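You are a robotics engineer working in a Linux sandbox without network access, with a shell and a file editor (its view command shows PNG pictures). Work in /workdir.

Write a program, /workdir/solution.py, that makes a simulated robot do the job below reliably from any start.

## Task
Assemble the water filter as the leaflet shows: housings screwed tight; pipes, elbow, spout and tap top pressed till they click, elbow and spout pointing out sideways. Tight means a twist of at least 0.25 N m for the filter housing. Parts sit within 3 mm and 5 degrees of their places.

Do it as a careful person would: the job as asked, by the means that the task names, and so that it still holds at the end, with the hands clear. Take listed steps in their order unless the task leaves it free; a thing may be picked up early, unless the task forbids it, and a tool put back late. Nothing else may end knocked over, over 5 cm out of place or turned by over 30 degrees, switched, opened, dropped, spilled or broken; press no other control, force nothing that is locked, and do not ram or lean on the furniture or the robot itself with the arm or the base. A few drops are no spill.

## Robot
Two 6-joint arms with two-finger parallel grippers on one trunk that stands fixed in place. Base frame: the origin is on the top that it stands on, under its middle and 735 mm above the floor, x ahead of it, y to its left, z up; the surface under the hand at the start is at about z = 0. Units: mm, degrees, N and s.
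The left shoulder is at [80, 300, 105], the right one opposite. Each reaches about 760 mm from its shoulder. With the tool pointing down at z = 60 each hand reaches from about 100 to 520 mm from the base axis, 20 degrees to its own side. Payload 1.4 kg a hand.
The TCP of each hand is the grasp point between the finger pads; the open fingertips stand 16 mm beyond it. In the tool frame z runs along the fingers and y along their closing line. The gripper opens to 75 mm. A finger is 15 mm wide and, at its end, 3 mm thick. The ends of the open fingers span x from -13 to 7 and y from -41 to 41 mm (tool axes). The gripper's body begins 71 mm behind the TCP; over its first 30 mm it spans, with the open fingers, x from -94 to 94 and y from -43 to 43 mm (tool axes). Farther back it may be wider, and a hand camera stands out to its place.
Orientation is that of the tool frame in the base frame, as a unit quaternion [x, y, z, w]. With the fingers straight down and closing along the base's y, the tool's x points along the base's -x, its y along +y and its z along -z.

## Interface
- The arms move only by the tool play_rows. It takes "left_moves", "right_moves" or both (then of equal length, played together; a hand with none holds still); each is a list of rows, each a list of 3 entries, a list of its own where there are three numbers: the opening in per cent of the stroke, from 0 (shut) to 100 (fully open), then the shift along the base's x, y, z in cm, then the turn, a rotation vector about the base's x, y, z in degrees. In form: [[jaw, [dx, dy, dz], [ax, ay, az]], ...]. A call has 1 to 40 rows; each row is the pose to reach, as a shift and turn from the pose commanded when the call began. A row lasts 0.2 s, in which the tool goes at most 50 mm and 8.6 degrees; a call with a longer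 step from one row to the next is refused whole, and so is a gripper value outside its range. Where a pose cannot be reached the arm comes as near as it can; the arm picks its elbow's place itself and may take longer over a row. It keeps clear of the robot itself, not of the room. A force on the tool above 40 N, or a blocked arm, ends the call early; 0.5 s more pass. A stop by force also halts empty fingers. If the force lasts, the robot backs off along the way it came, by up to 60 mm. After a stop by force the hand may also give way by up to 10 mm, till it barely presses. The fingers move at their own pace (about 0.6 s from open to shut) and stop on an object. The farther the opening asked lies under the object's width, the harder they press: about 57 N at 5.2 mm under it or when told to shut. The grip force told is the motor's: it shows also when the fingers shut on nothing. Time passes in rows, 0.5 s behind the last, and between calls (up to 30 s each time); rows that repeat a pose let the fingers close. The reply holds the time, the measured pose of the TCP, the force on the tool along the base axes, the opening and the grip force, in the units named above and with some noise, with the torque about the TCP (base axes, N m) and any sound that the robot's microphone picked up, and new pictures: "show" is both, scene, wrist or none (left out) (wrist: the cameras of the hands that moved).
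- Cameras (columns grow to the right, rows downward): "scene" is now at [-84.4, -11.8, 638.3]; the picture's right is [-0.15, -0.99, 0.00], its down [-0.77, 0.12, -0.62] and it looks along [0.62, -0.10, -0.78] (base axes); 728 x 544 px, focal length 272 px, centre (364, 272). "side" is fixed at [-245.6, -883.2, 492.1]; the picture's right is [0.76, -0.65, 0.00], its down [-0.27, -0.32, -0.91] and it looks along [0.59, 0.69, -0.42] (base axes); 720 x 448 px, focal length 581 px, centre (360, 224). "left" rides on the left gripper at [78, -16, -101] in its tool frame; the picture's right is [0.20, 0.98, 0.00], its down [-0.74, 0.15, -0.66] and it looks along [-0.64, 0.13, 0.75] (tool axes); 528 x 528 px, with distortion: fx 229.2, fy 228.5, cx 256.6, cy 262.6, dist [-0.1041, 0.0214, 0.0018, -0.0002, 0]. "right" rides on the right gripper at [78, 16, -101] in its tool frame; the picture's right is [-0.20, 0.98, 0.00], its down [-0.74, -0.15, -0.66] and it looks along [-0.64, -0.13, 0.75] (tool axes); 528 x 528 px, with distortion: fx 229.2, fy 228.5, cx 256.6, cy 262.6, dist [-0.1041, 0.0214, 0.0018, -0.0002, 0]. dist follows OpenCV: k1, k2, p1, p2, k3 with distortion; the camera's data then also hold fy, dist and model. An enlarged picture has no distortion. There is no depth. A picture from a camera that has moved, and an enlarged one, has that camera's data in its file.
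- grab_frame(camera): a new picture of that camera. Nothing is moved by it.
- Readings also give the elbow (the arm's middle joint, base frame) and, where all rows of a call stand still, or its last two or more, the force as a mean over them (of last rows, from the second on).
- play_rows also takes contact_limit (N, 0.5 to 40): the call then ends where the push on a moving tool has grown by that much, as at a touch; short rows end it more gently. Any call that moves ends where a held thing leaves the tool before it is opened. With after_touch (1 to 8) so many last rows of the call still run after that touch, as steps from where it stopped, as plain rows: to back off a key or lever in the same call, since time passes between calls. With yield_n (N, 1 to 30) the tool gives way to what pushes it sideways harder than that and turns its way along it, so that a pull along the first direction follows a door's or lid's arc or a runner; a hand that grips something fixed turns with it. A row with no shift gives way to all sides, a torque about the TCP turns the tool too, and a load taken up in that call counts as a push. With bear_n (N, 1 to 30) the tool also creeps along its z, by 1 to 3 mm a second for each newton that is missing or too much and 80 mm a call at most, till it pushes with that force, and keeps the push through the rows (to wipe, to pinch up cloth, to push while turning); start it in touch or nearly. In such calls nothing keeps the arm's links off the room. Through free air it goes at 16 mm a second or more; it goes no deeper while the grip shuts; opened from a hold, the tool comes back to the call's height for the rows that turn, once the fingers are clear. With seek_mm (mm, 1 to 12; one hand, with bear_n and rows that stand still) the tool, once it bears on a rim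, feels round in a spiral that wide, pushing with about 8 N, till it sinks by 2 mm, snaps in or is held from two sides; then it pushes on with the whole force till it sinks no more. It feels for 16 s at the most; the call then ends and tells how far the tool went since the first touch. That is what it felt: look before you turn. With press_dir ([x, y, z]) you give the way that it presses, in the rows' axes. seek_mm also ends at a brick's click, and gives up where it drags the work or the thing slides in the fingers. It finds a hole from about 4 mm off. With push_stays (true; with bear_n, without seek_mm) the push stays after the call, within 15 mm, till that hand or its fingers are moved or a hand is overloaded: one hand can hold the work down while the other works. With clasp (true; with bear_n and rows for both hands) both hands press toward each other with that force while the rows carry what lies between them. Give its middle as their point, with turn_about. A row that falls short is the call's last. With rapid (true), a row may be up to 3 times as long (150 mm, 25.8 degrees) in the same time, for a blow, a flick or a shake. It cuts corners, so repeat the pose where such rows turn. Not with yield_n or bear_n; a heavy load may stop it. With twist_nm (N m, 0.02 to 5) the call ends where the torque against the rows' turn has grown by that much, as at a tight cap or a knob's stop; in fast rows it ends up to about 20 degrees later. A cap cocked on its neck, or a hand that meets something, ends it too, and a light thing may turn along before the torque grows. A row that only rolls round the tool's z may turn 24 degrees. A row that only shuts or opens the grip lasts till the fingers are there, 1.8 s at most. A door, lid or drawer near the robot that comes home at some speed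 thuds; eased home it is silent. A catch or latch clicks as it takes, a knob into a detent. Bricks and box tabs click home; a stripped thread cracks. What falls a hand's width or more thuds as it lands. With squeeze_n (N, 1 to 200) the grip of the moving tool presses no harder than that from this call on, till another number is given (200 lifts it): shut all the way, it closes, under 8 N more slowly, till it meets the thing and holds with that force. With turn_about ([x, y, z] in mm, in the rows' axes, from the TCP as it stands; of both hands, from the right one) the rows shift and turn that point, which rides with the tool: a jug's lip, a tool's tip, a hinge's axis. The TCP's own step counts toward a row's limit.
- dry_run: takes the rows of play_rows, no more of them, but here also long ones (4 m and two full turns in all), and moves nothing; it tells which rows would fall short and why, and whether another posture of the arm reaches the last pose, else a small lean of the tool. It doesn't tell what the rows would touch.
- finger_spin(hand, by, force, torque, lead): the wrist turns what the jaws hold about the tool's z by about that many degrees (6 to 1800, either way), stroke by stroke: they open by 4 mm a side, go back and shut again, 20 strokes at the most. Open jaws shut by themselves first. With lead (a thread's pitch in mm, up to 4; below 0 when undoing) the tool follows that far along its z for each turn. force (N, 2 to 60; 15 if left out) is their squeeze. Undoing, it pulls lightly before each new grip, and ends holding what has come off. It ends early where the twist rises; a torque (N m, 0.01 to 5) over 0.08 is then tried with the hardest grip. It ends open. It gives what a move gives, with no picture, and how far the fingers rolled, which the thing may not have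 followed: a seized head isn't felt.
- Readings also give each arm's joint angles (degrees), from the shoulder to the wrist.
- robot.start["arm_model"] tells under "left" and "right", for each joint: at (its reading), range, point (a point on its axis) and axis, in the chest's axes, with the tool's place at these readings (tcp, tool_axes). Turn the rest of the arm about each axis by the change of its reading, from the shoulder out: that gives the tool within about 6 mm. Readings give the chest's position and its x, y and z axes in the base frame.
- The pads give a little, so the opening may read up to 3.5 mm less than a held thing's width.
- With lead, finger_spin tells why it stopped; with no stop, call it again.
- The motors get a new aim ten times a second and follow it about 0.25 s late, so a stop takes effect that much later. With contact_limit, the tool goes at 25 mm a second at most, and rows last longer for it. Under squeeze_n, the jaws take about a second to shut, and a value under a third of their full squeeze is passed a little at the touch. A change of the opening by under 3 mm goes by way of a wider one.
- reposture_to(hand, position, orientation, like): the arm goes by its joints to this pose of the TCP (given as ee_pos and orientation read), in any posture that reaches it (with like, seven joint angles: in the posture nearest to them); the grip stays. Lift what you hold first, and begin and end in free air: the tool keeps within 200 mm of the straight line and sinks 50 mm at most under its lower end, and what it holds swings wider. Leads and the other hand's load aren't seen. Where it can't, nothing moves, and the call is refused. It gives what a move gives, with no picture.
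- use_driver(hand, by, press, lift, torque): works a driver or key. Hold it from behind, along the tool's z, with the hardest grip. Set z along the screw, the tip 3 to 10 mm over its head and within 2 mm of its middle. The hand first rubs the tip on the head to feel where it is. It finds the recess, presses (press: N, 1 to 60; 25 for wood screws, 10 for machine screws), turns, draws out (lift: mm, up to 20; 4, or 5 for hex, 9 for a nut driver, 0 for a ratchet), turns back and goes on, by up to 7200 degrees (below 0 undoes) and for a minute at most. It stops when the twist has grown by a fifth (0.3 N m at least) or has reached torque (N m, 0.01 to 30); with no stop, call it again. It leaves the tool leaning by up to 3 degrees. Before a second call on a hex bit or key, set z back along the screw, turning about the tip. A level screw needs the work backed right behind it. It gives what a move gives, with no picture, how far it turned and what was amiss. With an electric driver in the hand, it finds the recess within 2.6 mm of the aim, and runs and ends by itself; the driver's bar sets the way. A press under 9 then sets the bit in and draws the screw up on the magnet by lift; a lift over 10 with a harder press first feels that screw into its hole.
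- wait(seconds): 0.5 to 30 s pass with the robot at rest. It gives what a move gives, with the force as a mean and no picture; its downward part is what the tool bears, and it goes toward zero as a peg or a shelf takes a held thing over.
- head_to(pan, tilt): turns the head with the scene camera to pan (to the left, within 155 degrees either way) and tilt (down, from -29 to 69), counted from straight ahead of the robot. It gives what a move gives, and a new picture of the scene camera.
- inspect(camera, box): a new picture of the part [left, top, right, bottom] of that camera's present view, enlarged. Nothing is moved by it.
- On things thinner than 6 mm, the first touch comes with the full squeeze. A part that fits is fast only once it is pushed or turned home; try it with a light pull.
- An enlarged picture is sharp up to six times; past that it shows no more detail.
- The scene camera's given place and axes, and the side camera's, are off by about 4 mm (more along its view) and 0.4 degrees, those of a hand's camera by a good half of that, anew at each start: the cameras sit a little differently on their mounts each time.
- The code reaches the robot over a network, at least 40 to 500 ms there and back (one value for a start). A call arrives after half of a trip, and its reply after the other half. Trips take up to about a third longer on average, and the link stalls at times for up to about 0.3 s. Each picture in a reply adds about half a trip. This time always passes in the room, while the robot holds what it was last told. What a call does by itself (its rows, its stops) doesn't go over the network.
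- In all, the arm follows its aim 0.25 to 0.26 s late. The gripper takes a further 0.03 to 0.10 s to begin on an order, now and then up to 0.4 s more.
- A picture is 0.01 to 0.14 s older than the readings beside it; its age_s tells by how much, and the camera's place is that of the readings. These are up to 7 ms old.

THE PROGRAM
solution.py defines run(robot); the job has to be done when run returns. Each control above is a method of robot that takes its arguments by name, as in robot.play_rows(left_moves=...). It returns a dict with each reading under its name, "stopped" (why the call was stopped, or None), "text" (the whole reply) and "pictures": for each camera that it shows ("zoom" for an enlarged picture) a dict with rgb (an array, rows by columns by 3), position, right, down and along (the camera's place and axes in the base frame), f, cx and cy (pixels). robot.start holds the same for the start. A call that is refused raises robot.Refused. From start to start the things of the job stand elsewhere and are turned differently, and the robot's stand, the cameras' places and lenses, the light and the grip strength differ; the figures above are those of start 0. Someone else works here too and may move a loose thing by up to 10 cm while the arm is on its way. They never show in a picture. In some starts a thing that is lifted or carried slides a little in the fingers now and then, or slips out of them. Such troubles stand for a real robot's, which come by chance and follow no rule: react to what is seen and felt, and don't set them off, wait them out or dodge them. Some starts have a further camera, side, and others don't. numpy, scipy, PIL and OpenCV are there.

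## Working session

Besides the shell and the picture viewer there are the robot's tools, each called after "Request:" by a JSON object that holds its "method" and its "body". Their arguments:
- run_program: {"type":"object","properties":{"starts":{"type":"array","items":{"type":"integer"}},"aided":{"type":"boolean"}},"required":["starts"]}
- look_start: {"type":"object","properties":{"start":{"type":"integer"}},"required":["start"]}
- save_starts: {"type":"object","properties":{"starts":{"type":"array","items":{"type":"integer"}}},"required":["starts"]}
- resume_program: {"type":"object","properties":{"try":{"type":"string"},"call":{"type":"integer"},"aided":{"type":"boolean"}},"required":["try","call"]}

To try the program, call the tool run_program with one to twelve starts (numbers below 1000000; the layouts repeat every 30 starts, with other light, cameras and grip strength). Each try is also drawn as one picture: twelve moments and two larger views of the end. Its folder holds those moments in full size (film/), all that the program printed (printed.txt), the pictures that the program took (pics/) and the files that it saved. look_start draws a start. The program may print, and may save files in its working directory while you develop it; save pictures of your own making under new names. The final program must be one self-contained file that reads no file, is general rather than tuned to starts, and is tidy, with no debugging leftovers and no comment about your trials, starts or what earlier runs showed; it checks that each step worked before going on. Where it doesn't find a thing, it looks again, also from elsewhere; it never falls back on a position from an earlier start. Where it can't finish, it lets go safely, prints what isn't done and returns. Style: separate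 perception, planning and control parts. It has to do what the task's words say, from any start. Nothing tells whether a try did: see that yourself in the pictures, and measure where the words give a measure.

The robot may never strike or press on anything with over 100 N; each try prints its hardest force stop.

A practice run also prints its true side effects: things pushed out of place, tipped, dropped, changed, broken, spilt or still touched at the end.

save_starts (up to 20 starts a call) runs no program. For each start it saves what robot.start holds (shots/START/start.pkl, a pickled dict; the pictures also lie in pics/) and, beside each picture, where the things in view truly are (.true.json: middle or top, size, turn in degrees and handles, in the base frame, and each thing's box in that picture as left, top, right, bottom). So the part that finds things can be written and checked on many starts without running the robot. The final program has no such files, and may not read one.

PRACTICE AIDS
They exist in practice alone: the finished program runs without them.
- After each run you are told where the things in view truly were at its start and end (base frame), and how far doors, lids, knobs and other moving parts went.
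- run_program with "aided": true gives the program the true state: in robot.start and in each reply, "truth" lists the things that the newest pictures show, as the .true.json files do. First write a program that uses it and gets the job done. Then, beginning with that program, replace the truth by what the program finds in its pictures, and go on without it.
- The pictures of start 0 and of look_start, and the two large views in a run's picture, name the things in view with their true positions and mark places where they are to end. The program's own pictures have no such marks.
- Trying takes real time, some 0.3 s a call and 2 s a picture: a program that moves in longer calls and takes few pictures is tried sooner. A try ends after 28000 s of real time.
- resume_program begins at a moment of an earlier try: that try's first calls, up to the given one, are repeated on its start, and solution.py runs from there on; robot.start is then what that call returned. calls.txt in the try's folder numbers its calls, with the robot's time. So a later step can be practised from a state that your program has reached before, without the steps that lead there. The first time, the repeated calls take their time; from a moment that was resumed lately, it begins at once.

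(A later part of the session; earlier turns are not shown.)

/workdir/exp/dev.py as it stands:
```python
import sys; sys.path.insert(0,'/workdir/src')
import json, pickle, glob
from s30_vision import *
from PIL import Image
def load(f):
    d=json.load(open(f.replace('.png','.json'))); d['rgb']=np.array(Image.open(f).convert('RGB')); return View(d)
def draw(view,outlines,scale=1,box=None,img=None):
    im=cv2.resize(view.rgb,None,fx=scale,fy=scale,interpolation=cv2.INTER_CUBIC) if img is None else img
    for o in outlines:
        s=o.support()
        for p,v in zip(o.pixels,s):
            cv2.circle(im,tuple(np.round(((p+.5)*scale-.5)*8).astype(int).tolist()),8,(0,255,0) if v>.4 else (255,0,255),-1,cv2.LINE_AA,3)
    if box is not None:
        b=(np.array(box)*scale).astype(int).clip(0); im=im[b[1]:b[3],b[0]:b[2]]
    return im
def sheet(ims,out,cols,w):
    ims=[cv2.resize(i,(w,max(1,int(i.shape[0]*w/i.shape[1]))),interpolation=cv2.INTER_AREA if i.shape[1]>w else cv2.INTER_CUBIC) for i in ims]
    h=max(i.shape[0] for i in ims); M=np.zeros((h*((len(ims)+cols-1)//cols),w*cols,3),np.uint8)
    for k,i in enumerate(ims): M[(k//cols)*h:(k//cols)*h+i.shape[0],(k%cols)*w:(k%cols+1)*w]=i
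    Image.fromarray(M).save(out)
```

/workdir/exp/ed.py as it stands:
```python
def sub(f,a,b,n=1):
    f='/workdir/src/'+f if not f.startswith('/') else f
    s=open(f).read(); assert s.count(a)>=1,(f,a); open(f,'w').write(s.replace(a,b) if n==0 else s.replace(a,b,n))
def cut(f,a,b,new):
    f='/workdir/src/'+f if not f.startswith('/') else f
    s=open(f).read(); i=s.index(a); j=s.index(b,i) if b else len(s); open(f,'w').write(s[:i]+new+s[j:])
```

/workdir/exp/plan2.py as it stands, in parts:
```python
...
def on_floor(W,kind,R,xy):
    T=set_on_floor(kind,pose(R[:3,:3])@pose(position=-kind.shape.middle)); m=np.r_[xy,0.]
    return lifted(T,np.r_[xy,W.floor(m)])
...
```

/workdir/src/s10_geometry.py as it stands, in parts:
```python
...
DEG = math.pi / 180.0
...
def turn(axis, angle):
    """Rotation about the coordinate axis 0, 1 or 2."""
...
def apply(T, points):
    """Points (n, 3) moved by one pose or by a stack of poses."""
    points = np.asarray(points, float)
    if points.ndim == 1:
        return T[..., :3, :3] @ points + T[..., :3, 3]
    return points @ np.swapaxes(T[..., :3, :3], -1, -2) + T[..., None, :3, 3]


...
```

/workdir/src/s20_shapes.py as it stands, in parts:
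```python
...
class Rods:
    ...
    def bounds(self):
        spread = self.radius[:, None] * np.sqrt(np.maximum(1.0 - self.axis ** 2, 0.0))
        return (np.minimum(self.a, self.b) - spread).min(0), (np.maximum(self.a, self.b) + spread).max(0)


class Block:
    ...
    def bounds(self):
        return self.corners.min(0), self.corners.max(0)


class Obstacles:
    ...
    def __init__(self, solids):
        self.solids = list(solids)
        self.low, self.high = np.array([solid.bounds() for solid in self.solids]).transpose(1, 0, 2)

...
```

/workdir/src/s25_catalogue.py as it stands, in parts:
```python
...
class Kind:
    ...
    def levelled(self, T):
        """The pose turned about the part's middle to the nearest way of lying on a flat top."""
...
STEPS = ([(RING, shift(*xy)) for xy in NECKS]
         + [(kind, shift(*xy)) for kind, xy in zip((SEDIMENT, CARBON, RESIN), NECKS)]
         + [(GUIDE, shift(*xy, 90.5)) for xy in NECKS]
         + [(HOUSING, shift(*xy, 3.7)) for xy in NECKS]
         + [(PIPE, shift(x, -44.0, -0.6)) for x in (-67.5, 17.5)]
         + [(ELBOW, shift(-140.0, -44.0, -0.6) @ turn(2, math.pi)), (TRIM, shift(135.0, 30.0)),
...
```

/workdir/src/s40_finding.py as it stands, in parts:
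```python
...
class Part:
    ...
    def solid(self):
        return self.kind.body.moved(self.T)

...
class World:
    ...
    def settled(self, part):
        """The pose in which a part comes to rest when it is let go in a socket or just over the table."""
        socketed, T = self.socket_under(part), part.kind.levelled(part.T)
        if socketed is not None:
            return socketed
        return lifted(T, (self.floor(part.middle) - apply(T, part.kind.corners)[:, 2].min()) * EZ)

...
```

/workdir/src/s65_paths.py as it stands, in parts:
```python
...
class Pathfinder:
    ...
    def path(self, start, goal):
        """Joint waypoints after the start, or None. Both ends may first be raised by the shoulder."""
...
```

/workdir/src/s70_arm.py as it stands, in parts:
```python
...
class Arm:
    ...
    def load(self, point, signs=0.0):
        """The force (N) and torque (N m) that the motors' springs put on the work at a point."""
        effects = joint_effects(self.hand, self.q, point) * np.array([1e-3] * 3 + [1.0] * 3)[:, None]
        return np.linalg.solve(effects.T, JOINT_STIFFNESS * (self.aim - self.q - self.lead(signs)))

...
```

```bash
cd /workdir; cat src/s40*.py
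```

```text
from s30_vision import *  #DEV

# ======================================================================================
# PERCEPTION, HIGH LEVEL: the model of the table, and finding things in pictures.
# ======================================================================================

FAINT = 0.68


class Part:
    """One part: loose, held, or in a place on the base. T is its pose in the robot's frame.
    finished: nothing is left to do to it. wound: by how much it has been screwed on."""

    def __init__(self, kind, T, doubtful=False):
        self.kind, self.T, self.doubtful, self.place, self.held = kind, T, doubtful, None, False
        self.finished, self.wound = False, 0.0

    @property
    def middle(self):
        return apply(self.T, self.kind.shape.middle)

    def solid(self):
        return self.kind.body.moved(self.T)

    def screen(self):
        return self.kind.shape.opaque.moved(self.T)


class World:
    """What is known of the things on the table.
    refuted: (kind, point) of sightings that a close look did not bear out. shunned: tool poses that gave trouble."""

    def __init__(self, board):
        self.board, self.base, self.parts = board, None, []
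        self.refuted, self.shunned = [], []
        self.fixed = [TABLE_BLOCK] + KEEP_OUT + [solid.moved(board) for solid in BOARD_SOLIDS]
        self.floors = [TABLE_BLOCK, self.fixed[1 + len(ROBOT_SOLIDS)]]
        self.fittings = ROBOT_SOLIDS + [solid.moved(board) for solid in BOARD_SOLIDS[1:-2]]

    def set_base(self, T):
        self.base = T
        for part in self.parts:
            if part.place is not None:
                part.T = T @ part.place

    def standing(self, without=()):
        return [part for part in self.parts if not part.held and part not in without]

    def loose(self, kind=None):
        return [part for part in self.standing() if part.place is None and kind in (None, part.kind)]

    def base_solids(self):
        return [] if self.base is None else [BASE_BLOCK.moved(self.base), BASE.rods.moved(self.base)]

    def obstacles(self, without=()):
        return Obstacles(self.fixed + self.base_solids() + [part.solid() for part in self.standing(without)])

    def screens(self, without=(), base=True):
        """The solids that can hide something."""
        solids = [part.screen() for part in self.standing(without)]
        return solids + self.fittings[-4:] + (self.base_solids() if base else [])

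    def floor(self, points):
        """The height of the table or of the board under points."""
        low, high = BOARD_BLOCK.bounds()
        local = points[..., :2] - self.board[:2, 3]
        return BOARD_TOP * ((local > low[:2]) & (local < high[:2])).all(-1)

    def over_base(self, points):
        return (np.abs(apply(inverse(self.base), points)[..., :2]) < BASE_BLOCK.bounds()[1][:2]).all(-1)

    def socket_under(self, part):
        """The pose of a loose part that stands in a socket of the base, turned as it is; None if it does not."""
        local = inverse(self.base) @ part.T
        for socket in SPARE_SOCKETS.get(part.kind, []):
            if norm((local - socket)[:3, 3] * (1.0, 1.0, 0.5)) < 7.0 and local[2, 2] > 0.9:
                return self.base @ socket @ turn(2, math.atan2(local[1, 0] - local[0, 1], local[0, 0] + local[1, 1]))

    def settled(self, part):
        """The pose in which a part comes to rest when it is let go in a socket or just over the table."""
        socketed, T = self.socket_under(part), part.kind.levelled(part.T)
        if socketed is not None:
            return socketed
        return lifted(T, (self.floor(part.middle) - apply(T, part.kind.corners)[:, 2].min()) * EZ)

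    def on_table(self, points):
        local = points[..., :2] - self.board[:2, 3]
        return (points[..., 0] > 20.0) & (local[..., 0] < 370.0) & (np.abs(local[..., 1]) < TABLE_HALF_WIDTH)


def from_above(view, height, low, high, step):
    """The colours of a level plane as a map (rows along x), and where on it each cell lies."""
    x, y = np.meshgrid(np.arange(low[0], high[0], step), np.arange(low[1], high[1], step), indexing="ij")
    cells = np.stack([x, y, np.full_like(x, height)], -1)
    return sample(view.colours(), view.project(cells)), cells


def rough_board(view):
    """The board is the tan rectangle on the grey table."""
    colours, cells = from_above(view, BOARD_TOP, (60, -1000), (700, 1000), 4.0)
    tan = np.log((colours[..., 0] + 5) / (colours[..., 2] + 5))
    tan = np.where(np.abs(tan) > 0.55, 0.0, tan).astype(np.float32)
    low, high = BOARD_BLOCK.bounds()
    rim, depth, width = 10, 70, round((high[1] - low[1]) / 4)
    pattern = np.full((rim + depth, width + 2 * rim), -1.0, np.float32)
    pattern[rim:, rim:-rim] = 0.0
    pattern[rim:, rim:-rim] = -pattern.sum() / (depth * width)
    match = cv2.filter2D(tan, -1, pattern, anchor=(0, 0))[:-rim - depth, :-width - 2 * rim]
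    row, column = np.unravel_index(match.argmax(), match.shape)
    return pose(position=cells[row + rim, column + rim] - (low[0] + 2, low[1] + 2, 0))


def white_balance(view, board):
    """The leaflet's paper tells the colour of the light."""
    across, up = np.meshgrid(np.linspace(-430, -30, 40), np.linspace(0.05, 0.6, 12))
    paper = np.stack([177 + 153 * up, across, 264 * up], -1).reshape(1, -1, 3)
    colours = sample(view.colours(), view.project(apply(board, paper[0]))[None])[0]
    white = np.median(colours[colours.sum(1) >= np.median(colours.sum(1))], 0)
    return np.clip(white / white[1], 0.85, 1.15)


def measure_board(views, rough):
    """Fits the board, which is level and square to the robot. Returns its pose and the correction of the camera."""
    seen, _ = fit_pose(rough, lambda T: [Outline(v, BOARD, T) for v in views], rough, information(12.0, 0.6),
                       widths=(14.0, 9.0, 6.0, 3.0, 1.5, 1.0))
    eye = pose(position=views[0].eye)
    board = eye @ pose(seen[:3, :3].T) @ inverse(eye) @ seen
    board[2, 3] = BOARD_TOP
    return board, board @ inverse(seen)


def quality(outlines, slack=1.5):
    """The share of outlines that lies on edges, and the evidence (mm of edge) that this gives."""
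    found, length = sum(outline.tally(slack) for outline in outlines) + np.array([0.0, 1e-6])
    return found / length, found - 0.3 * length


def base_guesses(view, world):
    """Likely poses of the base, a white slab with dark necks, in a view of the whole table."""
    step, size = 4.0, 101
    top = world.board[:3, 3] + (0, 0, BASE_HEIGHT)
    colours, cells = from_above(view, top[2], top[:2] - (400, 700), top[:2] + (370, 700), step)
    white = np.log(colours.min(-1) + 10) + np.log(0.6 + 0.4 * tint_likeness(colours, NEUTRAL))
    flat = cells.reshape(-1, 3)
    unseen = view.covered(world.fittings[:6]).astype(np.float32)
    unseen = (sample(unseen, view.project(cells)) > 0) | ~world.on_table(flat).reshape(white.shape)
    white = np.where(unseen, np.median(white[~unseen]), white).astype(np.float32)
    grid = np.stack(np.meshgrid(*[(np.arange(size) - size // 2) * step] * 2, indexing="ij"), -1)
    guesses = []
    for yaw in np.arange(0, 360, 5) * DEG:
        local = grid @ turn(2, yaw)[:2, :2]
        border = (np.abs(local) - (165, 70)).max(-1)
        necks = np.min([norm(local - xy) for xy in NECKS], 0) < 22
        light, dark = (border < -3) & ~necks, (border > 8) & (border < 28)
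        pattern = light / light.sum() - 0.6 * dark / dark.sum() - 0.4 * necks / necks.sum()
        match = cv2.filter2D(white, -1, pattern.astype(np.float32), borderType=cv2.BORDER_REPLICATE)
        guesses.append((match.max(), pose(position=flat[match.argmax()]) @ turn(2, yaw)))
    guesses.sort(key=lambda guess: -guess[0])
    chosen = []
    for _, T in guesses:
        if all(norm(difference(T, C) * (1, 1, 1, 150, 150, 150)) > 35 for C in chosen):
            chosen.append(T)
    return chosen[:4] + [chosen[0] @ turn(2, math.pi)]


def fit_base(views, world, T, firmness, widths):
    screens = world.screens(base=False)
    outlines_at = lambda T: [Outline(view, BASE, T, screens) for view in views]
    T, gained = fit_pose(T, outlines_at, T, firmness, widths)
    return T, gained, quality(outlines_at(T))


def find_base(wide, views, world):
    """The pose of the base, or None."""
    firmness, halves = information((15.0, 15.0, 2.0), (1.2, 1.2, 5.0)), [view.halved() for view in views]
    fits = [fit_base(halves, world, T, firmness, (8.0, 5.0, 3.0, 1.5)) for T in base_guesses(wide, world)]
    T, _, (share, _) = fit_base(views, world, max(fits, key=lambda fit: fit[2][1])[0], firmness, (3.0, 1.5, 1.0))
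    return T if share > 0.4 else None


@functools.lru_cache(maxsize=None)
def attitudes(kind):
    """The ways in which a loose part may be turned about its middle, closely enough for a search:
    the number of the rest or lean, the rotation, and the height of the middle."""
    shape, chosen = search_shape(kind), []
    count = 4 * int(np.clip(round(shape.reach / 6), 3, 15))
    for group, rest in enumerate(kind.rests[:1] if kind is SPOUT else kind.rests + kind.leans):
        for T in turn(2, np.arange(count) * 2 * math.pi / count) @ rest @ pose(position=-shape.middle):
            if all(kind.apart(T, C)[1] > 1.2 * math.pi / count for g, C, _ in chosen if g == group):
                chosen.append((group, T, -apply(T, shape.skin)[:, 2].min()))
    return chosen


def search_shape(kind):
    return SPOUT_STEM if kind is SPOUT else kind.shape


def search_maps(view, kind, known):
    """The view's edges as far as they could be those of the part."""
    maps = view.edge_maps(2)
    if kind.colour in (RED, GREEN, BLUE, ORANGE):
        width = 2 * round((9.0 if kind is PIPE else 1.0) / view.table_scale()) + 5
        likeness = np.where(known, 0.0, view.tint(kind.colour)).astype(np.float32)
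        maps = (maps * (0.2 + 0.8 * cv2.dilate(likeness, np.ones((width, width), np.uint8)))).astype(np.uint8)
    return np.where(known, np.uint8(70), maps)


def standing_at(view, world, attitude, pixel):
    """The pose of a part that has its middle at a pixel and stands on the base, the board or the table."""
    _, T, height = attitude
    high = view.on_plane(pixel, height + world.base[2, 3])[0]
    if world.over_base(high):
        return lifted(T, high)
    return lifted(T, view.on_plane(pixel, height + world.floor(view.on_plane(pixel, height + BOARD_TOP)[0]))[0])


def likely_spots(view, kind, world, known, region, count):
    """Where the part's outline fits the view's edges best: scores and points. known and region are masks."""
    shape, maps = search_shape(kind), search_maps(view, kind, known)
    width = max(3, round(min(shape.reach, 32.0) / view.table_scale()))
    density = lambda mask: cv2.blur((mask & ~known).astype(np.float32), (2 * width + 1,) * 2)
    if kind.colour in (RED, GREEN, BLUE, ORANGE):
        region = region & (density(view.tint(kind.colour) > 0.5) > 0.03)
    else:
        region = region & (density(maps.max(0) > 110) > 0.1) & (density(view.tint(kind.colour) > 0.5) > 0.2)
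    stride = 2 if shape.reach < 40 else 3
    pixels = np.argwhere(region[::stride, ::stride])[:, ::-1] * stride
    cells = (pixels // 122) @ (1, 100)
    scores, choices, ways = np.zeros(len(pixels)), np.zeros(len(pixels), int), attitudes(kind)
    for name in np.unique(cells):
        members = np.nonzero(cells == name)[0]
        centre = pixels[members].mean(0).round()
        for k, way in enumerate(ways):
            outline = Outline(view, shape, standing_at(view, world, way, centre), None, max(3.5, shape.reach / 10))
            found = outline.search(pixels[members] - centre, maps)
            choices[members[found > scores[members]]] = k
            scores[members] = np.maximum(scores[members], found)
    spots = []
    while len(spots) < count and len(scores) and scores.max() > 0.3:
        k = scores.argmax()
        spots.append((scores[k], apply(standing_at(view, world, ways[choices[k]], pixels[k]), shape.middle)))
        scores[norm(pixels - pixels[k]) < 0.5 * width + 2] = 0.0
    return spots


def come_to_rest(kind, T, eye, ground):
    """The part moved along the line of sight to the lowest place where it is clear of the ground."""
    skin = apply(T, kind.shape.skin)
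    skin = skin[np.argsort(skin[:, 2])[:300]] if kind is not SPOUT else skin[::3]
    ray = eye - skin.mean(0)
    ray = ray / max(ray[2], 0.2 * norm(ray))
    rises = -skin[:, 2].min() / ray[2] + np.arange(0.0, 62.0, 2.0)
    for lot in (rises[:12], rises[12:]):
        gaps = ground.gaps(skin + lot[:, None, None] * ray, far=2.0).min(1)
        if gaps.max() > -1.2:
            k = np.argmax(gaps > -1.2)
            return lifted(T, ray * (lot[k] - gaps[k]))
    return lifted(T, ray * (rises[0] + BOARD_TOP))


def best_views(views, point, reach, count):
    """The views that have a point farthest inside them."""
    room = [min(view.project(point).min(), (view.size - view.project(point)).min()) * view.pixel_size(point)
            - 200.0 * view.hidden(point[None])[0] for view in views]
    return [views[k] for k in np.argsort(room)[::-1][:count] if room[k] > -0.5 * reach - 200.0]


def fit_resting(view, kind, T, ground, screens, tilt, widths=((3.0, 2.0), (1.5, 1.0)), shape=None):
    """Fits a part that rests on the ground, tilting it by about so many degrees: its pose and its quality."""
    shape = shape or kind.shape
    centred = pose(position=shape.middle)
    outlines_at = lambda M: [Outline(view, shape, M @ inverse(centred), screens)]
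    expected = T
    for stage in widths:
        M = come_to_rest(kind, T, view.eye, ground) @ centred
        firmness = information((8.0, 8.0, 1.5), 1.0, frame_along(view.eye - M[:3, 3]))
        firmness[3:, 3:] = information(1.0, (tilt, tilt, 15.0))[3:, 3:]
        T = fit_pose(M, outlines_at, pose(expected[:3, :3], M[:3, 3]), firmness, stage)[0] @ inverse(centred)
    outlines = outlines_at(T @ centred)
    share, evidence = quality(outlines)
    sunk = ground.gaps(apply(T, kind.hull)).min()
    doubt = min(1.0, outlines[0].share / 0.3) * ramp(sunk, -8.0, -4.0)
    return T, share * doubt, min(evidence, evidence * doubt)


def level_if_it_fits(view, kind, fit, ground, screens):
    """A fit in which the part lies flat, unless the one given is clearly better."""
    if fit[0] is None or kind.apart(kind.levelled(fit[0]), fit[0])[1] > 22 * DEG:
        return fit
    T, share, evidence = fit_resting(view, kind, kind.levelled(fit[0]), ground, screens, 0.3)
    return (T, max(share, fit[1]), max(evidence, fit[2])) if share > 0.9 * fit[1] else fit


def turn_spout(view, T, ground, screens):
    """With its stem found, tries the spout's hook all the way round."""
    maps, tried = view.edge_maps(3), []
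    shifts = np.array(list(itertools.product(range(-6, 7, 2), repeat=2)))
    for roll in np.arange(0, 360, 12) * DEG:
        rolled = T @ turn(2, roll)
        for pitch in {0.0, math.asin(np.clip(-rolled[2, 0] * 0.42 - rolled[2, 2], 0.0, 1.0))}:
            C = nudged(rolled, np.r_[0, 0, 0, pitch * unit(np.cross(rolled[:3, 2], EZ))])
            tried.append((Outline(view, SPOUT.shape, C, screens).search(shifts, maps).max(), C))
    tried.sort(key=lambda entry: -entry[0])
    return max((fit_resting(view, SPOUT, C, ground, screens, 8.0, ((6.0, 3.0), (2.0, 1.2))) for _, C in tried[:4]),
               key=lambda fit: fit[2])


def coarsened(view, scale):
    """The view halved until a pixel on the table is about so many millimetres wide."""
    while view.table_scale() < scale:
        view = view.halved()
    return view


class Finder:
    """Looks for parts in a set of views, and on top of the base only if told to."""

    def __init__(self, views, world, on_base=False):
        self.views, self.world, self.on_base = views, world, bool(on_base)
        self.small = [coarsened(view, 0.9) for view in views]

    def spots(self, kind, count, known, near):
        found = []
        for view in self.small:
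            grid = np.stack(np.meshgrid(*(np.arange(0, n, 4) for n in view.size)), -1)
            region = self.world.on_table(view.on_plane(grid, 25.0))
            if near is not None:
                region &= norm(np.cross(view.rays(grid), near[0] - view.eye)) < near[1]
            region = np.kron(region.reshape(grid.shape[:2]), np.ones((4, 4), bool))[:view.size[1], :view.size[0]]
            if region.any():
                found += likely_spots(view, kind, self.world, view.covered(known + view.screens, 1), region, count)
        chosen = []
        for _, point in sorted(found, key=lambda spot: -spot[0]):
            if all(norm(np.cross(unit(point - self.views[0].eye), point - c)) > 9.0 for c in chosen):
                chosen.append(point)
        return chosen[:count]

    def identify(self, kind, point, ground, screens, known):
        """The best fit of a part round a point: pose, share of its outline seen, evidence."""
        shape = search_shape(kind)
        fits = [(None, 0.0, -1e9)]
        for view in best_views(self.views, point, shape.reach, 1):
            maps = view.made(("search", kind.name, len(known)), lambda: search_maps(view, kind, view.covered(known, 0)))
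            span = np.arange(-5, 6) * max(1, round(1.3 / view.pixel_size(point)))
            shifts, centre, best = np.array(list(itertools.product(span, span))), view.project(point), {}
            for way in attitudes(kind):
                outline = Outline(view, shape, standing_at(view, self.world, way, centre), None, max(4.0, shape.reach / 7))
                found = outline.search(shifts, maps)
                best.setdefault(way[0], []).append((found.max(), centre + shifts[found.argmax()], way))
            ranked = [sorted(group, key=lambda entry: -entry[0]) for group in best.values()]
            tried = sorted((entry for group in ranked for entry in group[:2]), key=lambda entry: -entry[0])
            for score, pixel, way in tried[:4] + [entry for entry in tried[4:] if entry[2][0] == 0][:1]:
                if score > 0.7 * tried[0][0]:
                    T, stable = standing_at(view, self.world, way, pixel), way[0] < len(kind.rests)
                    T, share, evidence = fit_resting(view, kind, T, ground, screens, 4.0 if stable else 12.0, shape=shape)
                    fits.append((T, share, evidence - (0.0 if stable else 4.0 + 0.08 * abs(evidence))))
            fit = max(fits, key=lambda fit: fit[2])
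            if kind is SPOUT and fit[1] > 0.25:
                fit = turn_spout(view, fit[0], ground, screens)
            return level_if_it_fits(view, kind, fit, ground, screens) if fit[1] > 0.25 else fit
        return fits[0]

    def candidates(self, kind, count, near=None, without=()):
        """Fits of a part, best first. near: (point, radius) narrows the search."""
        world = self.world
        known = world.fittings + world.base_solids()[self.on_base:] + [part.screen() for part in world.standing(without)]
        rims = [BOARD_RIM.moved(world.board)] if kind.colour not in (RED, GREEN, BLUE, ORANGE) else []
        ground, screens = world.obstacles(without), world.screens(without)
        fits = [self.identify(kind, point, ground, screens, known) for point in self.spots(kind, count, known + rims, near)]
        for view in self.views:
            view.release("search")
        return sorted((fit for fit in fits if fit[1] > FAINT * kind.sure), key=lambda fit: -fit[2])

    def add(self, kind, wanted, least, near=None):
        """Enters up to so many further parts of a kind into the world."""
        for T, share, _ in self.candidates(kind, 3 + 3 * wanted, near):
            part = Part(kind, T, doubtful=share < kind.sure)
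            refuted = sum(k is kind and norm(point - part.middle) < 15.0 for k, point in self.world.refuted) > (not part.doubtful)
            if wanted and share > least and not refuted and not any(coincide(part, known) for known in self.world.standing()):
                part.share = share  #DEV
                self.world.parts.append(part)
                wanted -= 1

    def add_missing(self, near=None):
        """Clear sightings go first, so that a poor match of one kind cannot take the place of another."""
        for strictness in (1.0, FAINT):
            for kind, wanted in missing_parts(self.world).items():
                self.add(kind, wanted, kind.sure * strictness, near)


def coincide(part, known):
    """Whether a part would take up the room of another."""
    if part.kind is known.kind and norm(part.middle - known.middle) < 0.7 * min(part.kind.shape.reach, 40.0):
        return True
    return (known.solid().distance(apply(part.T, part.kind.hull)) < -0.5).mean() > 0.12


def missing_parts(world):
    """How many parts of each kind are not accounted for, the most telling kinds first."""
    counts = {kind: sum(k is kind for k, _ in STEPS) - sum(part.kind is kind for part in world.parts)
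              for kind in (HOUSING, RESIN, RING, ELBOW, PIPE, TAP, SEDIMENT, CARBON, SPOUT, TRIM, GUIDE)}
    return {kind: count for kind, count in counts.items() if count > 0}
```

```bash
cd /workdir; cat src/s50*.py; cat exp/plan2.py exp/ck.py exp/r2.py exp/ed.py
```

```text
from s40_finding import *  #DEV

# ======================================================================================
# PERCEPTION, CALIBRATION: where the hands truly are, learnt from what their cameras see.
# ======================================================================================

# For each arm, means and standard deviations in degrees and millimetres, six of each:
# zero offsets, flex per N m, play, gear errors, local errors, the arm's footing, the camera's mount.
ARM_ERRORS = np.array([
    [(0, 0.55, 0.3, 0, 0, 0), (1.1,) * 6],
    [(0, 0.02, 0.14, 0.15, 0.14, 0), (0.001, 0.08, 0.1, 0.2, 0.2, 0.001)],
    [(-0.25, -0.04, 0, 0, 0, -0.14), (0.07,) * 6],
    [(0, 0, 0, 0, -0.3, 0), (0.3,) * 6],
    [(0,) * 6, (0.1, 0.1, 0.12, 0.15, 0.15, 0.15)],
    [(0, 0, 0, 0, -0.6, 0), (7, 7, 2.5, 0.6, 0.8, 0.3)],
    [(0,) * 6, (2, 2, 2, 0.25, 0.25, 0.25)]], float)
IN_RADIANS = np.array([1.0, 1.0, 1.0, DEG, DEG, DEG])
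MIDDLE_POSTURE = np.array([0.0, 0.0, 1.6, 1.0, 0.0, 0.0])
USUAL_TORQUES = np.array([0.0, 4.7, 5.6, 0.0, 0.0, 0.0])
CAMERA_AT = {hand: np.array([78.2, side, -100.3]) for hand, side in CAMERA_SIDE.items()}


def small_moves(steps, about):
    """Poses from rows of shifts (mm) and turns (degrees) about a point."""
    moves = pose(Rotation.from_rotvec(steps[..., 3:] * DEG).as_matrix(), steps[..., :3] + about)
    return moves @ pose(position=-about)


def spread(shift_mm, turn_deg):
    """The covariance of a pose step."""
    return np.linalg.inv(information(shift_mm, turn_deg))


class Calibration:
    """A Kalman filter over the errors of both arms and the pose of the base.
    A posture is (joint readings, by how many degrees the motors' aims lead them)."""

    def __init__(self):
        count = ARM_ERRORS[:, 0].size
        self.slots = {hand: np.arange(count) + k * count for k, hand in enumerate(HANDS)}
        self.base_slots = np.arange(6) + 2 * count
        self.state = np.r_[np.tile(ARM_ERRORS[:, 0].ravel(), 2), np.zeros(6)]
        self.covariance = np.diag(np.r_[np.tile(ARM_ERRORS[:, 1].ravel(), 2), np.zeros(6)] ** 2)
        self.seen_from = {hand: np.zeros(6) for hand in HANDS}

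    def errors(self, hand):
        return self.state[self.slots[hand]].reshape(-1, 6)

    def local_share(self, hand, q):
        """How much of the error last seen still holds in another posture."""
        return math.exp(-norm(q - self.seen_from[hand]) / 0.6)

    def joint_errors(self, hand, posture, errors):
        q, lead = posture
        causes = np.array([np.ones(6), gravity_torques(hand, q) - USUAL_TORQUES, np.clip(lead, -1.0, 1.0),
                           np.sin(q - MIDDLE_POSTURE), np.full(6, self.local_share(hand, q))])
        return DEG * np.sum(errors[..., :5, :] * causes, -2)

    def footing(self, hand):
        return small_moves(self.errors(hand)[5], ARM_FOOT[hand])

    def mount(self, hand):
        """The frame that the camera is truly fixed in, relative to the tool."""
        return small_moves(self.errors(hand)[6], CAMERA_AT[hand])

    def tool(self, hand, posture):
        return self.footing(hand) @ forward(hand, posture[0] + self.joint_errors(hand, posture, self.errors(hand)))

    def joints_for(self, hand, T, lead=np.zeros(6)):
        """The readings at which the tool truly has a pose."""
        q = true = solve_joints(hand, inverse(self.footing(hand)) @ T)[0]
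        for _ in range(3):
            q = true - self.joint_errors(hand, (q, lead), self.errors(hand))
        return q

    def kinematics(self, hand):
        return Kinematics(hand, self.footing(hand), DEG * self.errors(hand)[0])

    def place_view(self, view, hand, posture):
        view.T = self.tool(hand, posture) @ self.mount(hand) @ inverse(forward(hand, posture[0])) @ view.told

    def sensitivity(self, hand, posture, point):
        """How a thing at a point seems to shift and turn for each of the filter's unknowns."""
        count, h = len(self.slots[hand]), 1e-3
        errors = self.errors(hand) + h * np.r_[np.zeros((1, count)), np.eye(count)].reshape(count + 1, -1, 6)
        frames = (small_moves(errors[:, 5], ARM_FOOT[hand]) @ forward(hand, posture[0] + self.joint_errors(hand, posture, errors))
                  @ small_moves(errors[:, 6], CAMERA_AT[hand]))
        moves = frames[0] @ inverse(frames[1:])
        slopes = np.zeros((6, len(self.state)))
        slopes[:, self.slots[hand]] = np.c_[apply(moves, point) - point, log_rotation(moves[:, :3, :3])].T / h
        return slopes

    def move_on(self, hand, q):
        """Lets the local errors fade on the way to a new posture."""
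        share, slots = self.local_share(hand, q), self.slots[hand][24:30]
        self.state[slots] *= share
        self.covariance[slots] *= share
        self.covariance[:, slots] *= share
        self.covariance[slots, slots] += (1 - share ** 2) * ARM_ERRORS[4, 1] ** 2
        self.seen_from[hand] = q

    def loosen_base(self, shift_mm, turn_deg):
        self.covariance[np.ix_(self.base_slots, self.base_slots)] += spread(shift_mm, turn_deg)

    def expect(self, hand, posture, point, own_spread=None):
        """Before a fit: the sensitivity, and how firmly the thing is expected where it is thought to be.
        Without a spread of its own, the thing is the base."""
        slopes = self.sensitivity(hand, posture, point)
        if own_spread is None:
            slopes[:, self.base_slots], own_spread = np.eye(6), 0.0
        return slopes, np.linalg.inv(slopes @ self.covariance @ slopes.T + own_spread + spread(0.15, 0.04))

    def learn(self, slopes, firmness, surprise, gained):
        """After a fit: takes in by how much it moved the thing. Returns the step of the base."""
        gain = self.covariance @ slopes.T @ firmness
        self.state += gain @ surprise
        self.covariance -= gain @ (np.linalg.inv(firmness) - np.linalg.inv(firmness + gained)) @ gain.T
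        step = self.state[self.base_slots].copy()
        self.state[self.base_slots] = 0.0
        return step


class Kinematics:
    """One arm with its lasting errors, good for many poses at once."""

    def __init__(self, hand, footing, offsets):
        self.hand, self.footing, self.offsets = hand, footing, offsets

    def solve(self, T):
        return solve_joints(self.hand, inverse(self.footing) @ T, self.offsets)

    def frames(self, q):
        return [self.footing @ frame for frame in link_frames(self.hand, q + self.offsets)]

    def tool(self, q):
        return self.footing @ forward(self.hand, q + self.offsets)
"""closed-loop planning with noise on synthetic layouts: plan2.py step first count"""
from ck import *
K={k.name:k for k,_ in STEPS}
class A:
    def __init__(s,h): s.hand,s.q=h,PARKED
    def kinematics(s): return Kinematics(s.hand,np.eye(4),np.zeros(6))
def world(s):
    board,B,parts=pickle.load(open(f'/workdir/exp/world{s}.pkl','rb')); W=World(board); W.parts=[Part(K[n],T) for n,T in parts]; W.set_base(B); return W
def on_floor(W,kind,R,xy):
    T=set_on_floor(kind,pose(R[:3,:3])@pose(position=-kind.shape.middle)); m=np.r_[xy,0.]
    return lifted(T,np.r_[xy,W.floor(m)])
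def free(W,kind,T,without=(),gap=2.):
    P=apply(T,kind.hull); ob=Obstacles([s for s in W.obstacles(without).solids if s not in W.floors])
    return ob.gaps(P).min()>gap and np.ptp(W.floor(P))==0 and W.on_table(P).all()
def synth(seed,step):
    rng=np.random.default_rng(seed); W=world(seed%10); yb=W.board[1,3]; parts=W.parts; W.parts=[]
    if seed>=10:
        W.base=None
        while True:
            B=shift(rng.uniform(245,545),yb+rng.uniform(-80,100),48.7)@turn(2,rng.uniform(0,2*math.pi) if rng.random()<.6 else rng.choice([0,math.pi])+rng.normal()*.2)
            P=apply(B,np.array(list(itertools.product(np.linspace(-165,165,12),np.linspace(-70,70,6),(-25,0)))))
            if W.obstacles().gaps(P).min()>4: break
        W.set_base(B)
    todo=[k for k,_ in STEPS[step:]]
    for k,pl in STEPS[:step]:
        p=Part(k,W.base@pl); p.place=pl; W.parts.append(p)
    for k in todo:
        old=[p for p in parts if p.kind is k]
        if seed<10 and old: parts.remove(old[0]); W.parts.append(old[0]); continue
        for _ in range(999):
            left=k in (SEDIMENT,CARBON,RESIN,GUIDE,HOUSING)
            xy=np.array([rng.uniform(135,545),yb+(rng.uniform(-30,500) if left else rng.uniform(-510,30))])
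            rests=k.rests[:2] if k is ELBOW else k.rests
            T=on_floor(W,k,turn(2,rng.uniform(0,6.28))@rests[rng.integers(len(rests))],xy)
            if free(W,k,T): W.parts.append(Part(k,T)); break
    return W,rng
def simulate(W,rng,step,verbose=False):
    arms={h:A(h) for h in HANDS}; kind,place=STEPS[step]; d=''
    for n in range(9):
        choices=[(p,W.base@place) for p in W.loose(kind)]
        routes=[(p,Router(W,arms,p,g).best()) for p,g in choices]; routes=[r for r in routes if r[1] is not None]
        if not routes:
            for p,g in choices:
                for b in blockers(W,arms,p,g):
                    leg=Router(W,arms,b,None).best()
                    if leg is not None: routes=[(b,leg)]; d+='B:'+b.kind.name[:4]; break
                if routes: break
        if not routes:
            p=choices[0][0]
            return False,d+(' Xroute' if Router(W,arms,p,W.base@place).can_take() else ' Xtake')+f' {p.middle.round()} up{p.T[2,:3].round(1)} yb{W.board[1,3]:.0f}'
        p,leg=min(routes,key=lambda r:r[1].cost)
        if verbose and p.kind is kind: print(route(Router(W,arms,p,W.base@place)))
        tl=lambda T:angle_between((T@leg.T)[:3,2],-EZ)/DEG
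        d+=f" {leg.hand[0].upper()}{leg.cost:.0f}({tl(leg.source):.0f}>{tl(leg.target):.0f}{'S'*leg.seated})"
        if leg.final: return True,d
        W.shunned.append(leg.target@leg.T)
        if leg.seated: p.T=lifted(leg.target,2.0*EZ)@turn(2,rng.normal()*3*DEG)
        else:
            m=apply(leg.target,p.kind.shape.middle)
            p.T=on_floor(W,p.kind,turn(2,rng.normal()*3*DEG)@p.kind.levelled(leg.target),m[:2]+rng.normal(size=2)*2)
    return False,d+' Xloop'
if __name__=='__main__':
    step,first,count=map(int,sys.argv[1:4]); bad=0; t0=time.time(); legs=[]
    for seed in range(first,first+count):
        W,rng=synth(seed,step); ok,d=simulate(W,rng,step,len(sys.argv)>4 and sys.argv[4]=='v'); bad+=not ok; legs.append(d.count('('))
        if not ok or legs[-1]>3 or len(sys.argv)>4: print(seed,f"base {W.base[:2,3].round()} yaw {math.atan2(W.base[1,0],W.base[0,0])/DEG:.0f}",d,flush=True)
    print(STEPS[step][0].name,'bad',bad,'of',count,'legs',np.bincount(legs),f'{time.time()-t0:.0f}s')
import os,sys
os.environ['OMP_NUM_THREADS']=os.environ['OPENBLAS_NUM_THREADS']='1'
sys.path.insert(0,'/workdir/src'); os.chdir('/workdir/exp')
import numpy as np, pickle
np.set_printoptions(precision=1,suppress=True,linewidth=170)
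import s90_job as J
from s90_job import *
import devlog
def load(path):
    g=vars(J); names=devlog._named(g)
    names.update({k:v for k,v in g.items() if isinstance(v,type)})
    class R: Refused=RuntimeError
    names['robot']=R(); names['none']={}
    class U(pickle.Unpickler):
        def persistent_load(s,k): return names[k]
        def find_class(s,m,n): return g[n] if n in g and isinstance(g[n],type) and 'numpy' not in m and 'scipy' not in m else super().find_class(m,n)
    return U(open('/workdir/runs/'+path,'rb')).load()
def route(R):
    leg=R.best()
    if leg is None: return 'NONE take=%s'%R.can_take()
    tables={(way,hand):np.array([stop[way][hand].by_grasp() for stop in R.stops]).reshape(-1,len(g)) for way in (0,1) for hand,g in R.grasps.items()}
    legs,cost=R.cheapest(tables); out=[f'{cost:.1f}']
    for hand,grasp,take,leave,_,_ in legs:
        d=lambda o:(lambda k:f"tilt{angle_between(o.tool(k)[:3,2],-EZ)/DEG:.0f} c{o.cost[k]:.1f} at{o.part_pose(k)[:3,3].round()} up{o.part_pose(k)[2,:3].round(1)}{'S' if o.seated else ''}")(o.best_for(grasp))
        g=R.grasps[hand]
        out.append(f"  {hand} w{g.width[grasp]:.0f} gc{g.cost[grasp]:.1f} z{g.T[grasp][:3,2].round(1)}: {d(take[0]) if take[0] is not None else ''} > {d(leave[0])}")
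    return '\n'.join(out)
from ck import *
job=load('014_start9/ck/573.pkl'); W=job.world
for a in job.arms.values(): a.q=PARKED
print(W.base.round(2))
p=W.loose(ELBOW)[0]; t=time.time()
R=Router(W,job.arms,p,W.base@STEPS[14][1]); print(route(R),time.time()-t)
for h in HANDS:
    o=R.last[h]; g=R.grasps[h]
    while not o.checked.all(): o.check(np.zeros(len(g)),250)
    ok=np.nonzero(o.cost<NEVER)[0]
    print(h,len(g),len(o.cost),len(ok))
    for k in ok[np.argsort(o.cost[ok]+g.cost[o.ids[ok]])][::max(1,len(ok)//10)]: print('   ',g.width[o.ids[k]],g.T[o.ids[k]][:3,2],g.T[o.ids[k]][:3,1],round(o.cost[k],1),round(g.cost[o.ids[k]],1))
def sub(f,a,b,n=1):
    f='/workdir/src/'+f if not f.startswith('/') else f
    s=open(f).read(); assert s.count(a)>=1,(f,a); open(f,'w').write(s.replace(a,b) if n==0 else s.replace(a,b,n))
def cut(f,a,b,new):
    f='/workdir/src/'+f if not f.startswith('/') else f
    s=open(f).read(); i=s.index(a); j=s.index(b,i) if b else len(s); open(f,'w').write(s[:i]+new+s[j:])
```

```bash
cd /workdir; export OMP_NUM_THREADS=1; cat > /tmp/e.py <<'EOF'
import sys; sys.path.insert(0,'/workdir/exp')
from ed import *
sub('s20_shapes.py',"self.low, self.high = np.array([solid.bounds() for solid in self.solids]).transpose(1, 0, 2)","self.low, self.high = np.reshape([solid.bounds() for solid in self.solids], (-1, 2, 3)).transpose(1, 0, 2)")
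cut('/workdir/exp/plan2.py',"        W.shunned.append(leg.target@leg.T)\n","    return False,d+' Xloop'","""        last=leg if p.kind is kind else None
        if leg.seated: p.T=leg.target@turn(2,rng.normal()*3*DEG); p.T=W.settled(p)
        else:
            m=apply(leg.target,p.kind.shape.middle)
            p.T=on_floor(W,p.kind,turn(2,rng.normal()*3*DEG)@p.kind.levelled(leg.target),m[:2]+rng.normal(size=2)*2)
""")
sub('/workdir/exp/plan2.py',"kind,place=STEPS[step]; d=''","kind,place=STEPS[step]; d=''; last=None")
sub('/workdir/exp/plan2.py',"        if verbose and p.kind","        if last is not None and p.kind is kind and leg.cost>last.cost-2: W.shunned.append(last.target@last.T)\n        if verbose and p.kind")
EOF
python3 /tmp/e.py; cd exp; (for s in 0 3 6 9 12; do timeout 280 python3 plan2.py $s 0 30; done > /tmp/a.txt 2>&1 &) ; for s in 14 15 16 17 2; do timeout 280 python3 plan2.py $s 0 30; done > /tmp/b.txt 2>&1; cat /tmp/a.txt /tmp/b.txt
```

```text
seal ring bad 0 of 30 legs [ 0 30] 35s
white sediment cartridge bad 0 of 30 legs [ 0 29  1] 7s
28 base [501.  79.] yaw -177  Xroute [353. 386.  24.] up[ 0.  0. -1.] yb0
top guide bad 1 of 30 legs [ 1 28  1] 31s
housing bad 0 of 30 legs [ 0 29  1] 19s
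elbow bad 0 of 30 legs [ 0  3 15 12] 40s
23 base [ 453. -168.] yaw 41  Xroute [ 321. -551.   18.] up[0. 0. 1.] yb-204
trim ring bad 1 of 30 legs [ 1 28  1] 13s
4 base [346. -97.] yaw -89  R38(55>30) R25(33>60S) R13(46>45S) R3(61>60S)
6 base [273. -55.] yaw 166  Xtake [206.  40.  46.] up[ 1.  -0.2 -0. ] yb-45
spout bad 1 of 30 legs [ 1 12 13  3  1] 13s
25 base [246. 151.] yaw -154  Xtake [380. 113.  28.] up[0. 1. 0.] yb196
tap top bad 1 of 30 legs [ 1 21  6  2] 16s
12 base [320. 190.] yaw 65  Xtake [182.  74.   2.] up[0. 0. 1.] yb100
seal ring bad 1 of 30 legs [ 1 29] 17s
```

```bash
cd /workdir/exp; export OMP_NUM_THREADS=1; cat /tmp/a.txt | tail -2; python3 plan2.py 16 0 10 w; python3 plan2.py 14 0 10 w; python3 r2.py 2>&1 | tail -30
```

```text
top guide bad 1 of 30 legs [ 1 28  1] 31s
housing bad 0 of 30 legs [ 0 29  1] 19s
0 base [ 315. -148.] yaw 166  L29(40>42) R19(33>60S) L4(59>59S)
1 base [355.  99.] yaw -90  R19(30>60S) R5(60>60S)
2 base [353. 100.] yaw -90  R3(35>60S)
3 base [ 320. -143.] yaw 1  R17(35>75S) R15(60>60S) R3(45>46S)
4 base [346. -97.] yaw -89  R38(55>30) R25(33>60S) R13(46>45S) R3(61>60S)
5 base [348. 197.] yaw -90  L6(81>75S)
6 base [273. -55.] yaw 166  Xtake [206.  40.  46.] up[ 1.  -0.2 -0. ] yb-45
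7 base [277.  11.] yaw 2  R17(24>32) L4(33>60S)
8 base [342.   1.] yaw -91  R4(31>61S)
9 base [249.  -7.] yaw -18  L15(31>30) L4(33>60S)
spout bad 1 of 10 legs [1 3 3 2 1] 6s
0 base [ 315. -148.] yaw 166  R31(44>34) L19(53>33) L8(23>67S)
1 base [355.  99.] yaw -90  R23(25>90S) L11(15>15S) L2(7>7S)
2 base [353. 100.] yaw -90  R20(39>52S) L4(30>30S)
3 base [ 320. -143.] yaw 1  R20(46>7S) R15(31>31S) R5(31>29S)
4 base [346. -97.] yaw -89  R25(10>9) R15(38>53S) R3(8>8S)
5 base [348. 197.] yaw -90  L16(32>61S) L3(23>22S)
6 base [273. -55.] yaw 166  R15(10>12) L5(45>45S)
7 base [277.  11.] yaw 2  R10(24>68S)
8 base [342.   1.] yaw -91  L15(37>54S) L3(38>39S)
9 base [249.  -7.] yaw -18  R16(2>4) R7(30>60S)
elbow bad 0 of 10 legs [0 1 5 4] 16s
[[  0.9   0.4  -0.  243.4]
 [ -0.4   0.9   0.   -6.6]
 [  0.    0.    1.   45.3]
 [  0.    0.    0.    1. ]]
38.8
  right w36 gc2.2 z[-0.3 -1.   0. ]: tilt19 c0.0 at[ 293. -465.    7.] up[-0.1  1.  -0. ] > tilt19 c0.0 at[ 346. -161.   19.] up[-0.1  1.   0. ]
  left w33 gc2.2 z[ 0.  -0.9 -0.5]: tilt30 c1.6 at[ 346. -161.   19.] up[-0.1  1.   0. ] > tilt60 c2.0 at[380. -30.  48.] up[0. 0. 1.]S
  left w33 gc1.8 z[ 0.  -0.3 -1. ]: tilt15 c1.6 at[380. -30.  48.] up[0. 0. 1.]S > tilt16 c2.1 at[380. -30.  48.] up[-0. -0.  1.]S
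  right w14 gc2.2 z[ 0.4 -0.2 -0.9]: tilt30 c1.5 at[380. -30.  48.] up[-0. -0.  1.]S > tilt29 c0.5 at[97.  6. 42.] up[-0. -0.  1.]S 3.6760544776916504
left 1324 118 0
right 1324 127 6
    14.4 [ 0.4 -0.2 -0.9] [0.5 0.9 0. ] 0.5 2.2
    14.4 [ 0.5 -0.3 -0.8] [0.5 0.9 0. ] 1.1 2.2
    14.4 [ 0.6 -0.4 -0.7] [0.5 0.9 0. ] 2.1 2.1
    14.4 [ 0.7 -0.4 -0.6] [0.5 0.9 0. ] 3.2 2.0
    14.4 [ 0.7 -0.4 -0.5] [0.5 0.9 0. ] 4.3 1.9
    14.4 [ 0.8 -0.5 -0.4] [0.5 0.9 0. ] 5.2 1.8
```

```bash
cd /workdir; free -m; nproc; grep -E "STEP|END" runs/014_start9/log.txt | cut -c1-100; cat /sys/fs/cgroup/memory.max 2>/dev/null; du -sh runs; df -h /workdir | tail -1
```

```text
               total        used        free      shared  buff/cache   available
Mem:            3984         329        3582          13         311        3654
Swap:              0           0           0
2
STEP 0 seal ring [call 14 t 16 cpu 18 mem 374]
STEP 1 seal ring [call 59 t 162 cpu 28 mem 375]
STEP 2 seal ring [call 77 t 205 cpu 32 mem 375]
STEP 3 white sediment cartridge [call 101 t 259 cpu 35 mem 375]
STEP 4 black carbon cartridge [call 136 t 361 cpu 38 mem 375]
STEP 5 orange resin cartridge [call 153 t 405 cpu 40 mem 375]
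STEP 6 top guide [call 170 t 449 cpu 42 mem 375]
STEP 7 top guide [call 193 t 498 cpu 44 mem 375]
STEP 8 top guide [call 210 t 538 cpu 45 mem 375]
STEP 9 housing [call 228 t 579 cpu 47 mem 375]
STEP 10 housing [call 307 t 788 cpu 50 mem 375]
STEP 11 housing [call 386 t 1001 cpu 54 mem 375]
STEP 12 link pipe [call 530 t 1340 cpu 62 mem 375]
STEP 13 link pipe [call 553 t 1392 cpu 67 mem 376]
STEP 14 elbow [call 573 t 1442 cpu 69 mem 376]
STEP 15 trim ring [call 1066 t 2728 cpu 277 mem 376]
STEP 16 spout [call 1109 t 2829 cpu 281 mem 376]
STEP 17 tap top [call 1138 t 2914 cpu 285 mem 455]
END [call 1264 t 3080 cpu 293 mem 455]
2.8G	runs
/dev/vda        252G  4.4G   77G   6% /
```

```bash
cd /workdir; ls shots | head -30; ls shots/6/pics; python3 -c "
import json
d=json.load(open('shots/6/pics/000_scene.true.json')); print(type(d), len(d))
for e in (d if isinstance(d,list) else d.get('things',d)): print(str(e)[:230])
"; cat exp/surv.py | head -40
```

```text
0
1
10
11
12
13
14
15
16
17
18
19
2
3
4
5
6
7
8
9
000_left.json
000_left.png
000_left.true.json
000_right.json
000_right.png
000_right.true.json
000_scene.json
000_scene.png
000_scene.true.json
000_side.json
000_side.png
000_side.true.json
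<class 'dict'> 2
{'name': 'filter base', 'centre': [265.0, -55.0, 41.0], 'size': [330.0, 140.0, 61.0], 'yaw': 166.0, 'tilt': 1, 'foot_top_z': [8.0, 74.0], 'box': [348, 228, 456, 388]}
{'name': 'red seal ring', 'centre': [220.0, -273.0, 23.0], 'size': [59.0, 59.0, 5.0], 'yaw': -90.0, 'tilt': 0, 'foot_top_z': [20.0, 25.0], 'box': [503, 313, 535, 342]}
{'name': 'white sediment cartridge', 'centre': [136.0, 204.0, 50.0], 'size': [36.0, 36.0, 100.0], 'yaw': -120.0, 'tilt': 0, 'foot_top_z': [0.0, 100.0], 'box': [247, 323, 281, 363]}
{'name': 'grey top guide', 'centre': [328.0, 293.0, 24.0], 'size': [32.0, 32.0, 23.0], 'yaw': -139.0, 'tilt': 0, 'foot_top_z': [12.0, 35.0], 'box': [241, 256, 257, 270]}
{'name': 'red seal ring', 'centre': [220.0, -358.0, 23.0], 'size': [59.0, 59.0, 5.0], 'yaw': -90.0, 'tilt': 0, 'foot_top_z': [20.0, 25.0], 'box': [547, 316, 580, 345]}
{'name': 'black carbon cartridge', 'centre': [479.0, 264.0, 62.0], 'size': [36.0, 36.0, 100.0], 'yaw': 99.0, 'tilt': 0, 'foot_top_z': [12.0, 112.0], 'box': [267, 182, 286, 223]}
{'name': 'grey top guide', 'centre': [251.0, 138.0, 24.0], 'size': [32.0, 32.0, 23.0], 'yaw': -158.0, 'tilt': 0, 'foot_top_z': [12.0, 35.0], 'box': [305, 290, 321, 306]}
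{'name': 'red seal ring', 'centre': [220.0, -443.0, 23.0], 'size': [59.0, 59.0, 5.0], 'yaw': -90.0, 'tilt': 0, 'foot_top_z': [20.0, 25.0], 'box': [592, 319, 626, 349]}
{'name': 'orange resin cartridge', 'centre': [352.0, 89.0, 62.0], 'size': [36.0, 36.0, 100.0], 'yaw': 155.0, 'tilt': 0, 'foot_top_z': [12.0, 112.0], 'box': [331, 228, 351, 270]}
{'name': 'grey top guide', 'centre': [129.0, 362.0, 12.0], 'size': [32.0, 32.0, 23.0], 'yaw': -78.0, 'tilt': 0, 'foot_top_z': [0.0, 23.0]}
{'name': 'chrome trim ring', 'centre': [395.0, -383.0, 18.0], 'size': [40.0, 40.0, 12.0], 'yaw': -90.0, 'tilt': 0, 'foot_top_z': [12.0, 24.0], 'box': [544, 252, 565, 269]}
{'name': 'filter housing', 'centre': [378.0, 461.0, 28.0], 'size': [56.0, 56.0, 119.0], 'yaw': 180.0, 'tilt': 90, 'foot_top_z': [-5.0, 61.0], 'box': [181, 228, 215, 254]}
{'name': 'filter housing', 'centre': [208.0, 481.0, 28.0], 'size': [56.0, 56.0, 119.0], 'yaw': 1.0, 'tilt': 90, 'foot_top_z': [-3.0, 60.0], 'box': [105, 289, 148, 318]}
{'name': 'filter housing', 'centre': [356.0, 190.0, 72.0], 'size': [56.0, 56.0, 119.0], 'yaw': -7.0, 'tilt': 0, 'foot_top_z': [12.0, 131.0], 'box': [275, 215, 311, 270]}
{'name': 'blue link pipe', 'centre': [305.0, -283.0, 30.0], 'size': [53.0, 13.0, 35.0], 'yaw': -90.0, 'tilt': 0, 'foot_top_z': [12.0, 47.0], 'box': [504, 282, 534, 293]}
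{'name': 'blue link pipe', 'centre': [323.0, -442.0, 30.0], 'size': [53.0, 13.0, 35.0], 'yaw': -66.0, 'tilt': 0, 'foot_top_z': [12.0, 47.0], 'box': [580, 277, 609, 295]}
import sys; sys.path.insert(0,'/workdir/exp'); sys.path.insert(0,'/workdir/src')
from dev import *
from s40_finding import *
np.set_printoptions(suppress=True,linewidth=200,precision=1)
PARK=np.array([0,-35,65,50,0,0])*DEG
def truth(s):
    out={}
    for f in glob.glob(f'/workdir/shots/{s}/pics/*.true.json'):
        for t in json.load(open(f))['things']: out[(t['name'],tuple(t['centre']))]=t
    return list(out.values())
def prepare(s):
    L=pickle.load(open(f'/workdir/runs/008_start{s}/log.pkl','rb'))
    wide=View(L['wide']); rough=rough_board(wide); white=white_balance(wide,rough)
    wide=View(L['wide'],white); views=[View(t,white) for t in L['tiles']]
    for v in views+[wide]: v.screens=[arm_solid(h,PARK) for h in HANDS]
    board,corr=measure_board(views,rough)
    for v in views+[wide]: v.T=corr@v.told
    return wide,views,World(board),rough,corr
if __name__=='__main__':
  for s in range(10):
    t0=time.time(); wide,views,W,rough,corr=prepare(s); t1=time.time()
    B=find_base(wide,views,W); tr=[t for t in truth(s) if t['name']=='filter base'][0]
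    print(s,rough[:2,3],W.board[:2,3],wide.white.round(2).tolist(),(log_rotation(corr[:3,:3])/DEG),np.round(quality([Outline(v,BOARD,W.board) for v in views]),2).tolist(),'base',None if B is None else (apply(B,[0,0,-6.2])-tr['centre'],round(math.atan2(B[1,0],B[0,0])/DEG-tr['yaw'],1),round(angle_between(B[:3,2],EZ)/DEG,1),tr['tilt'],round(quality([Outline(v,BASE,B) for v in views])[0],2)),round(t1-t0,1),round(time.time()-t1,1))
```

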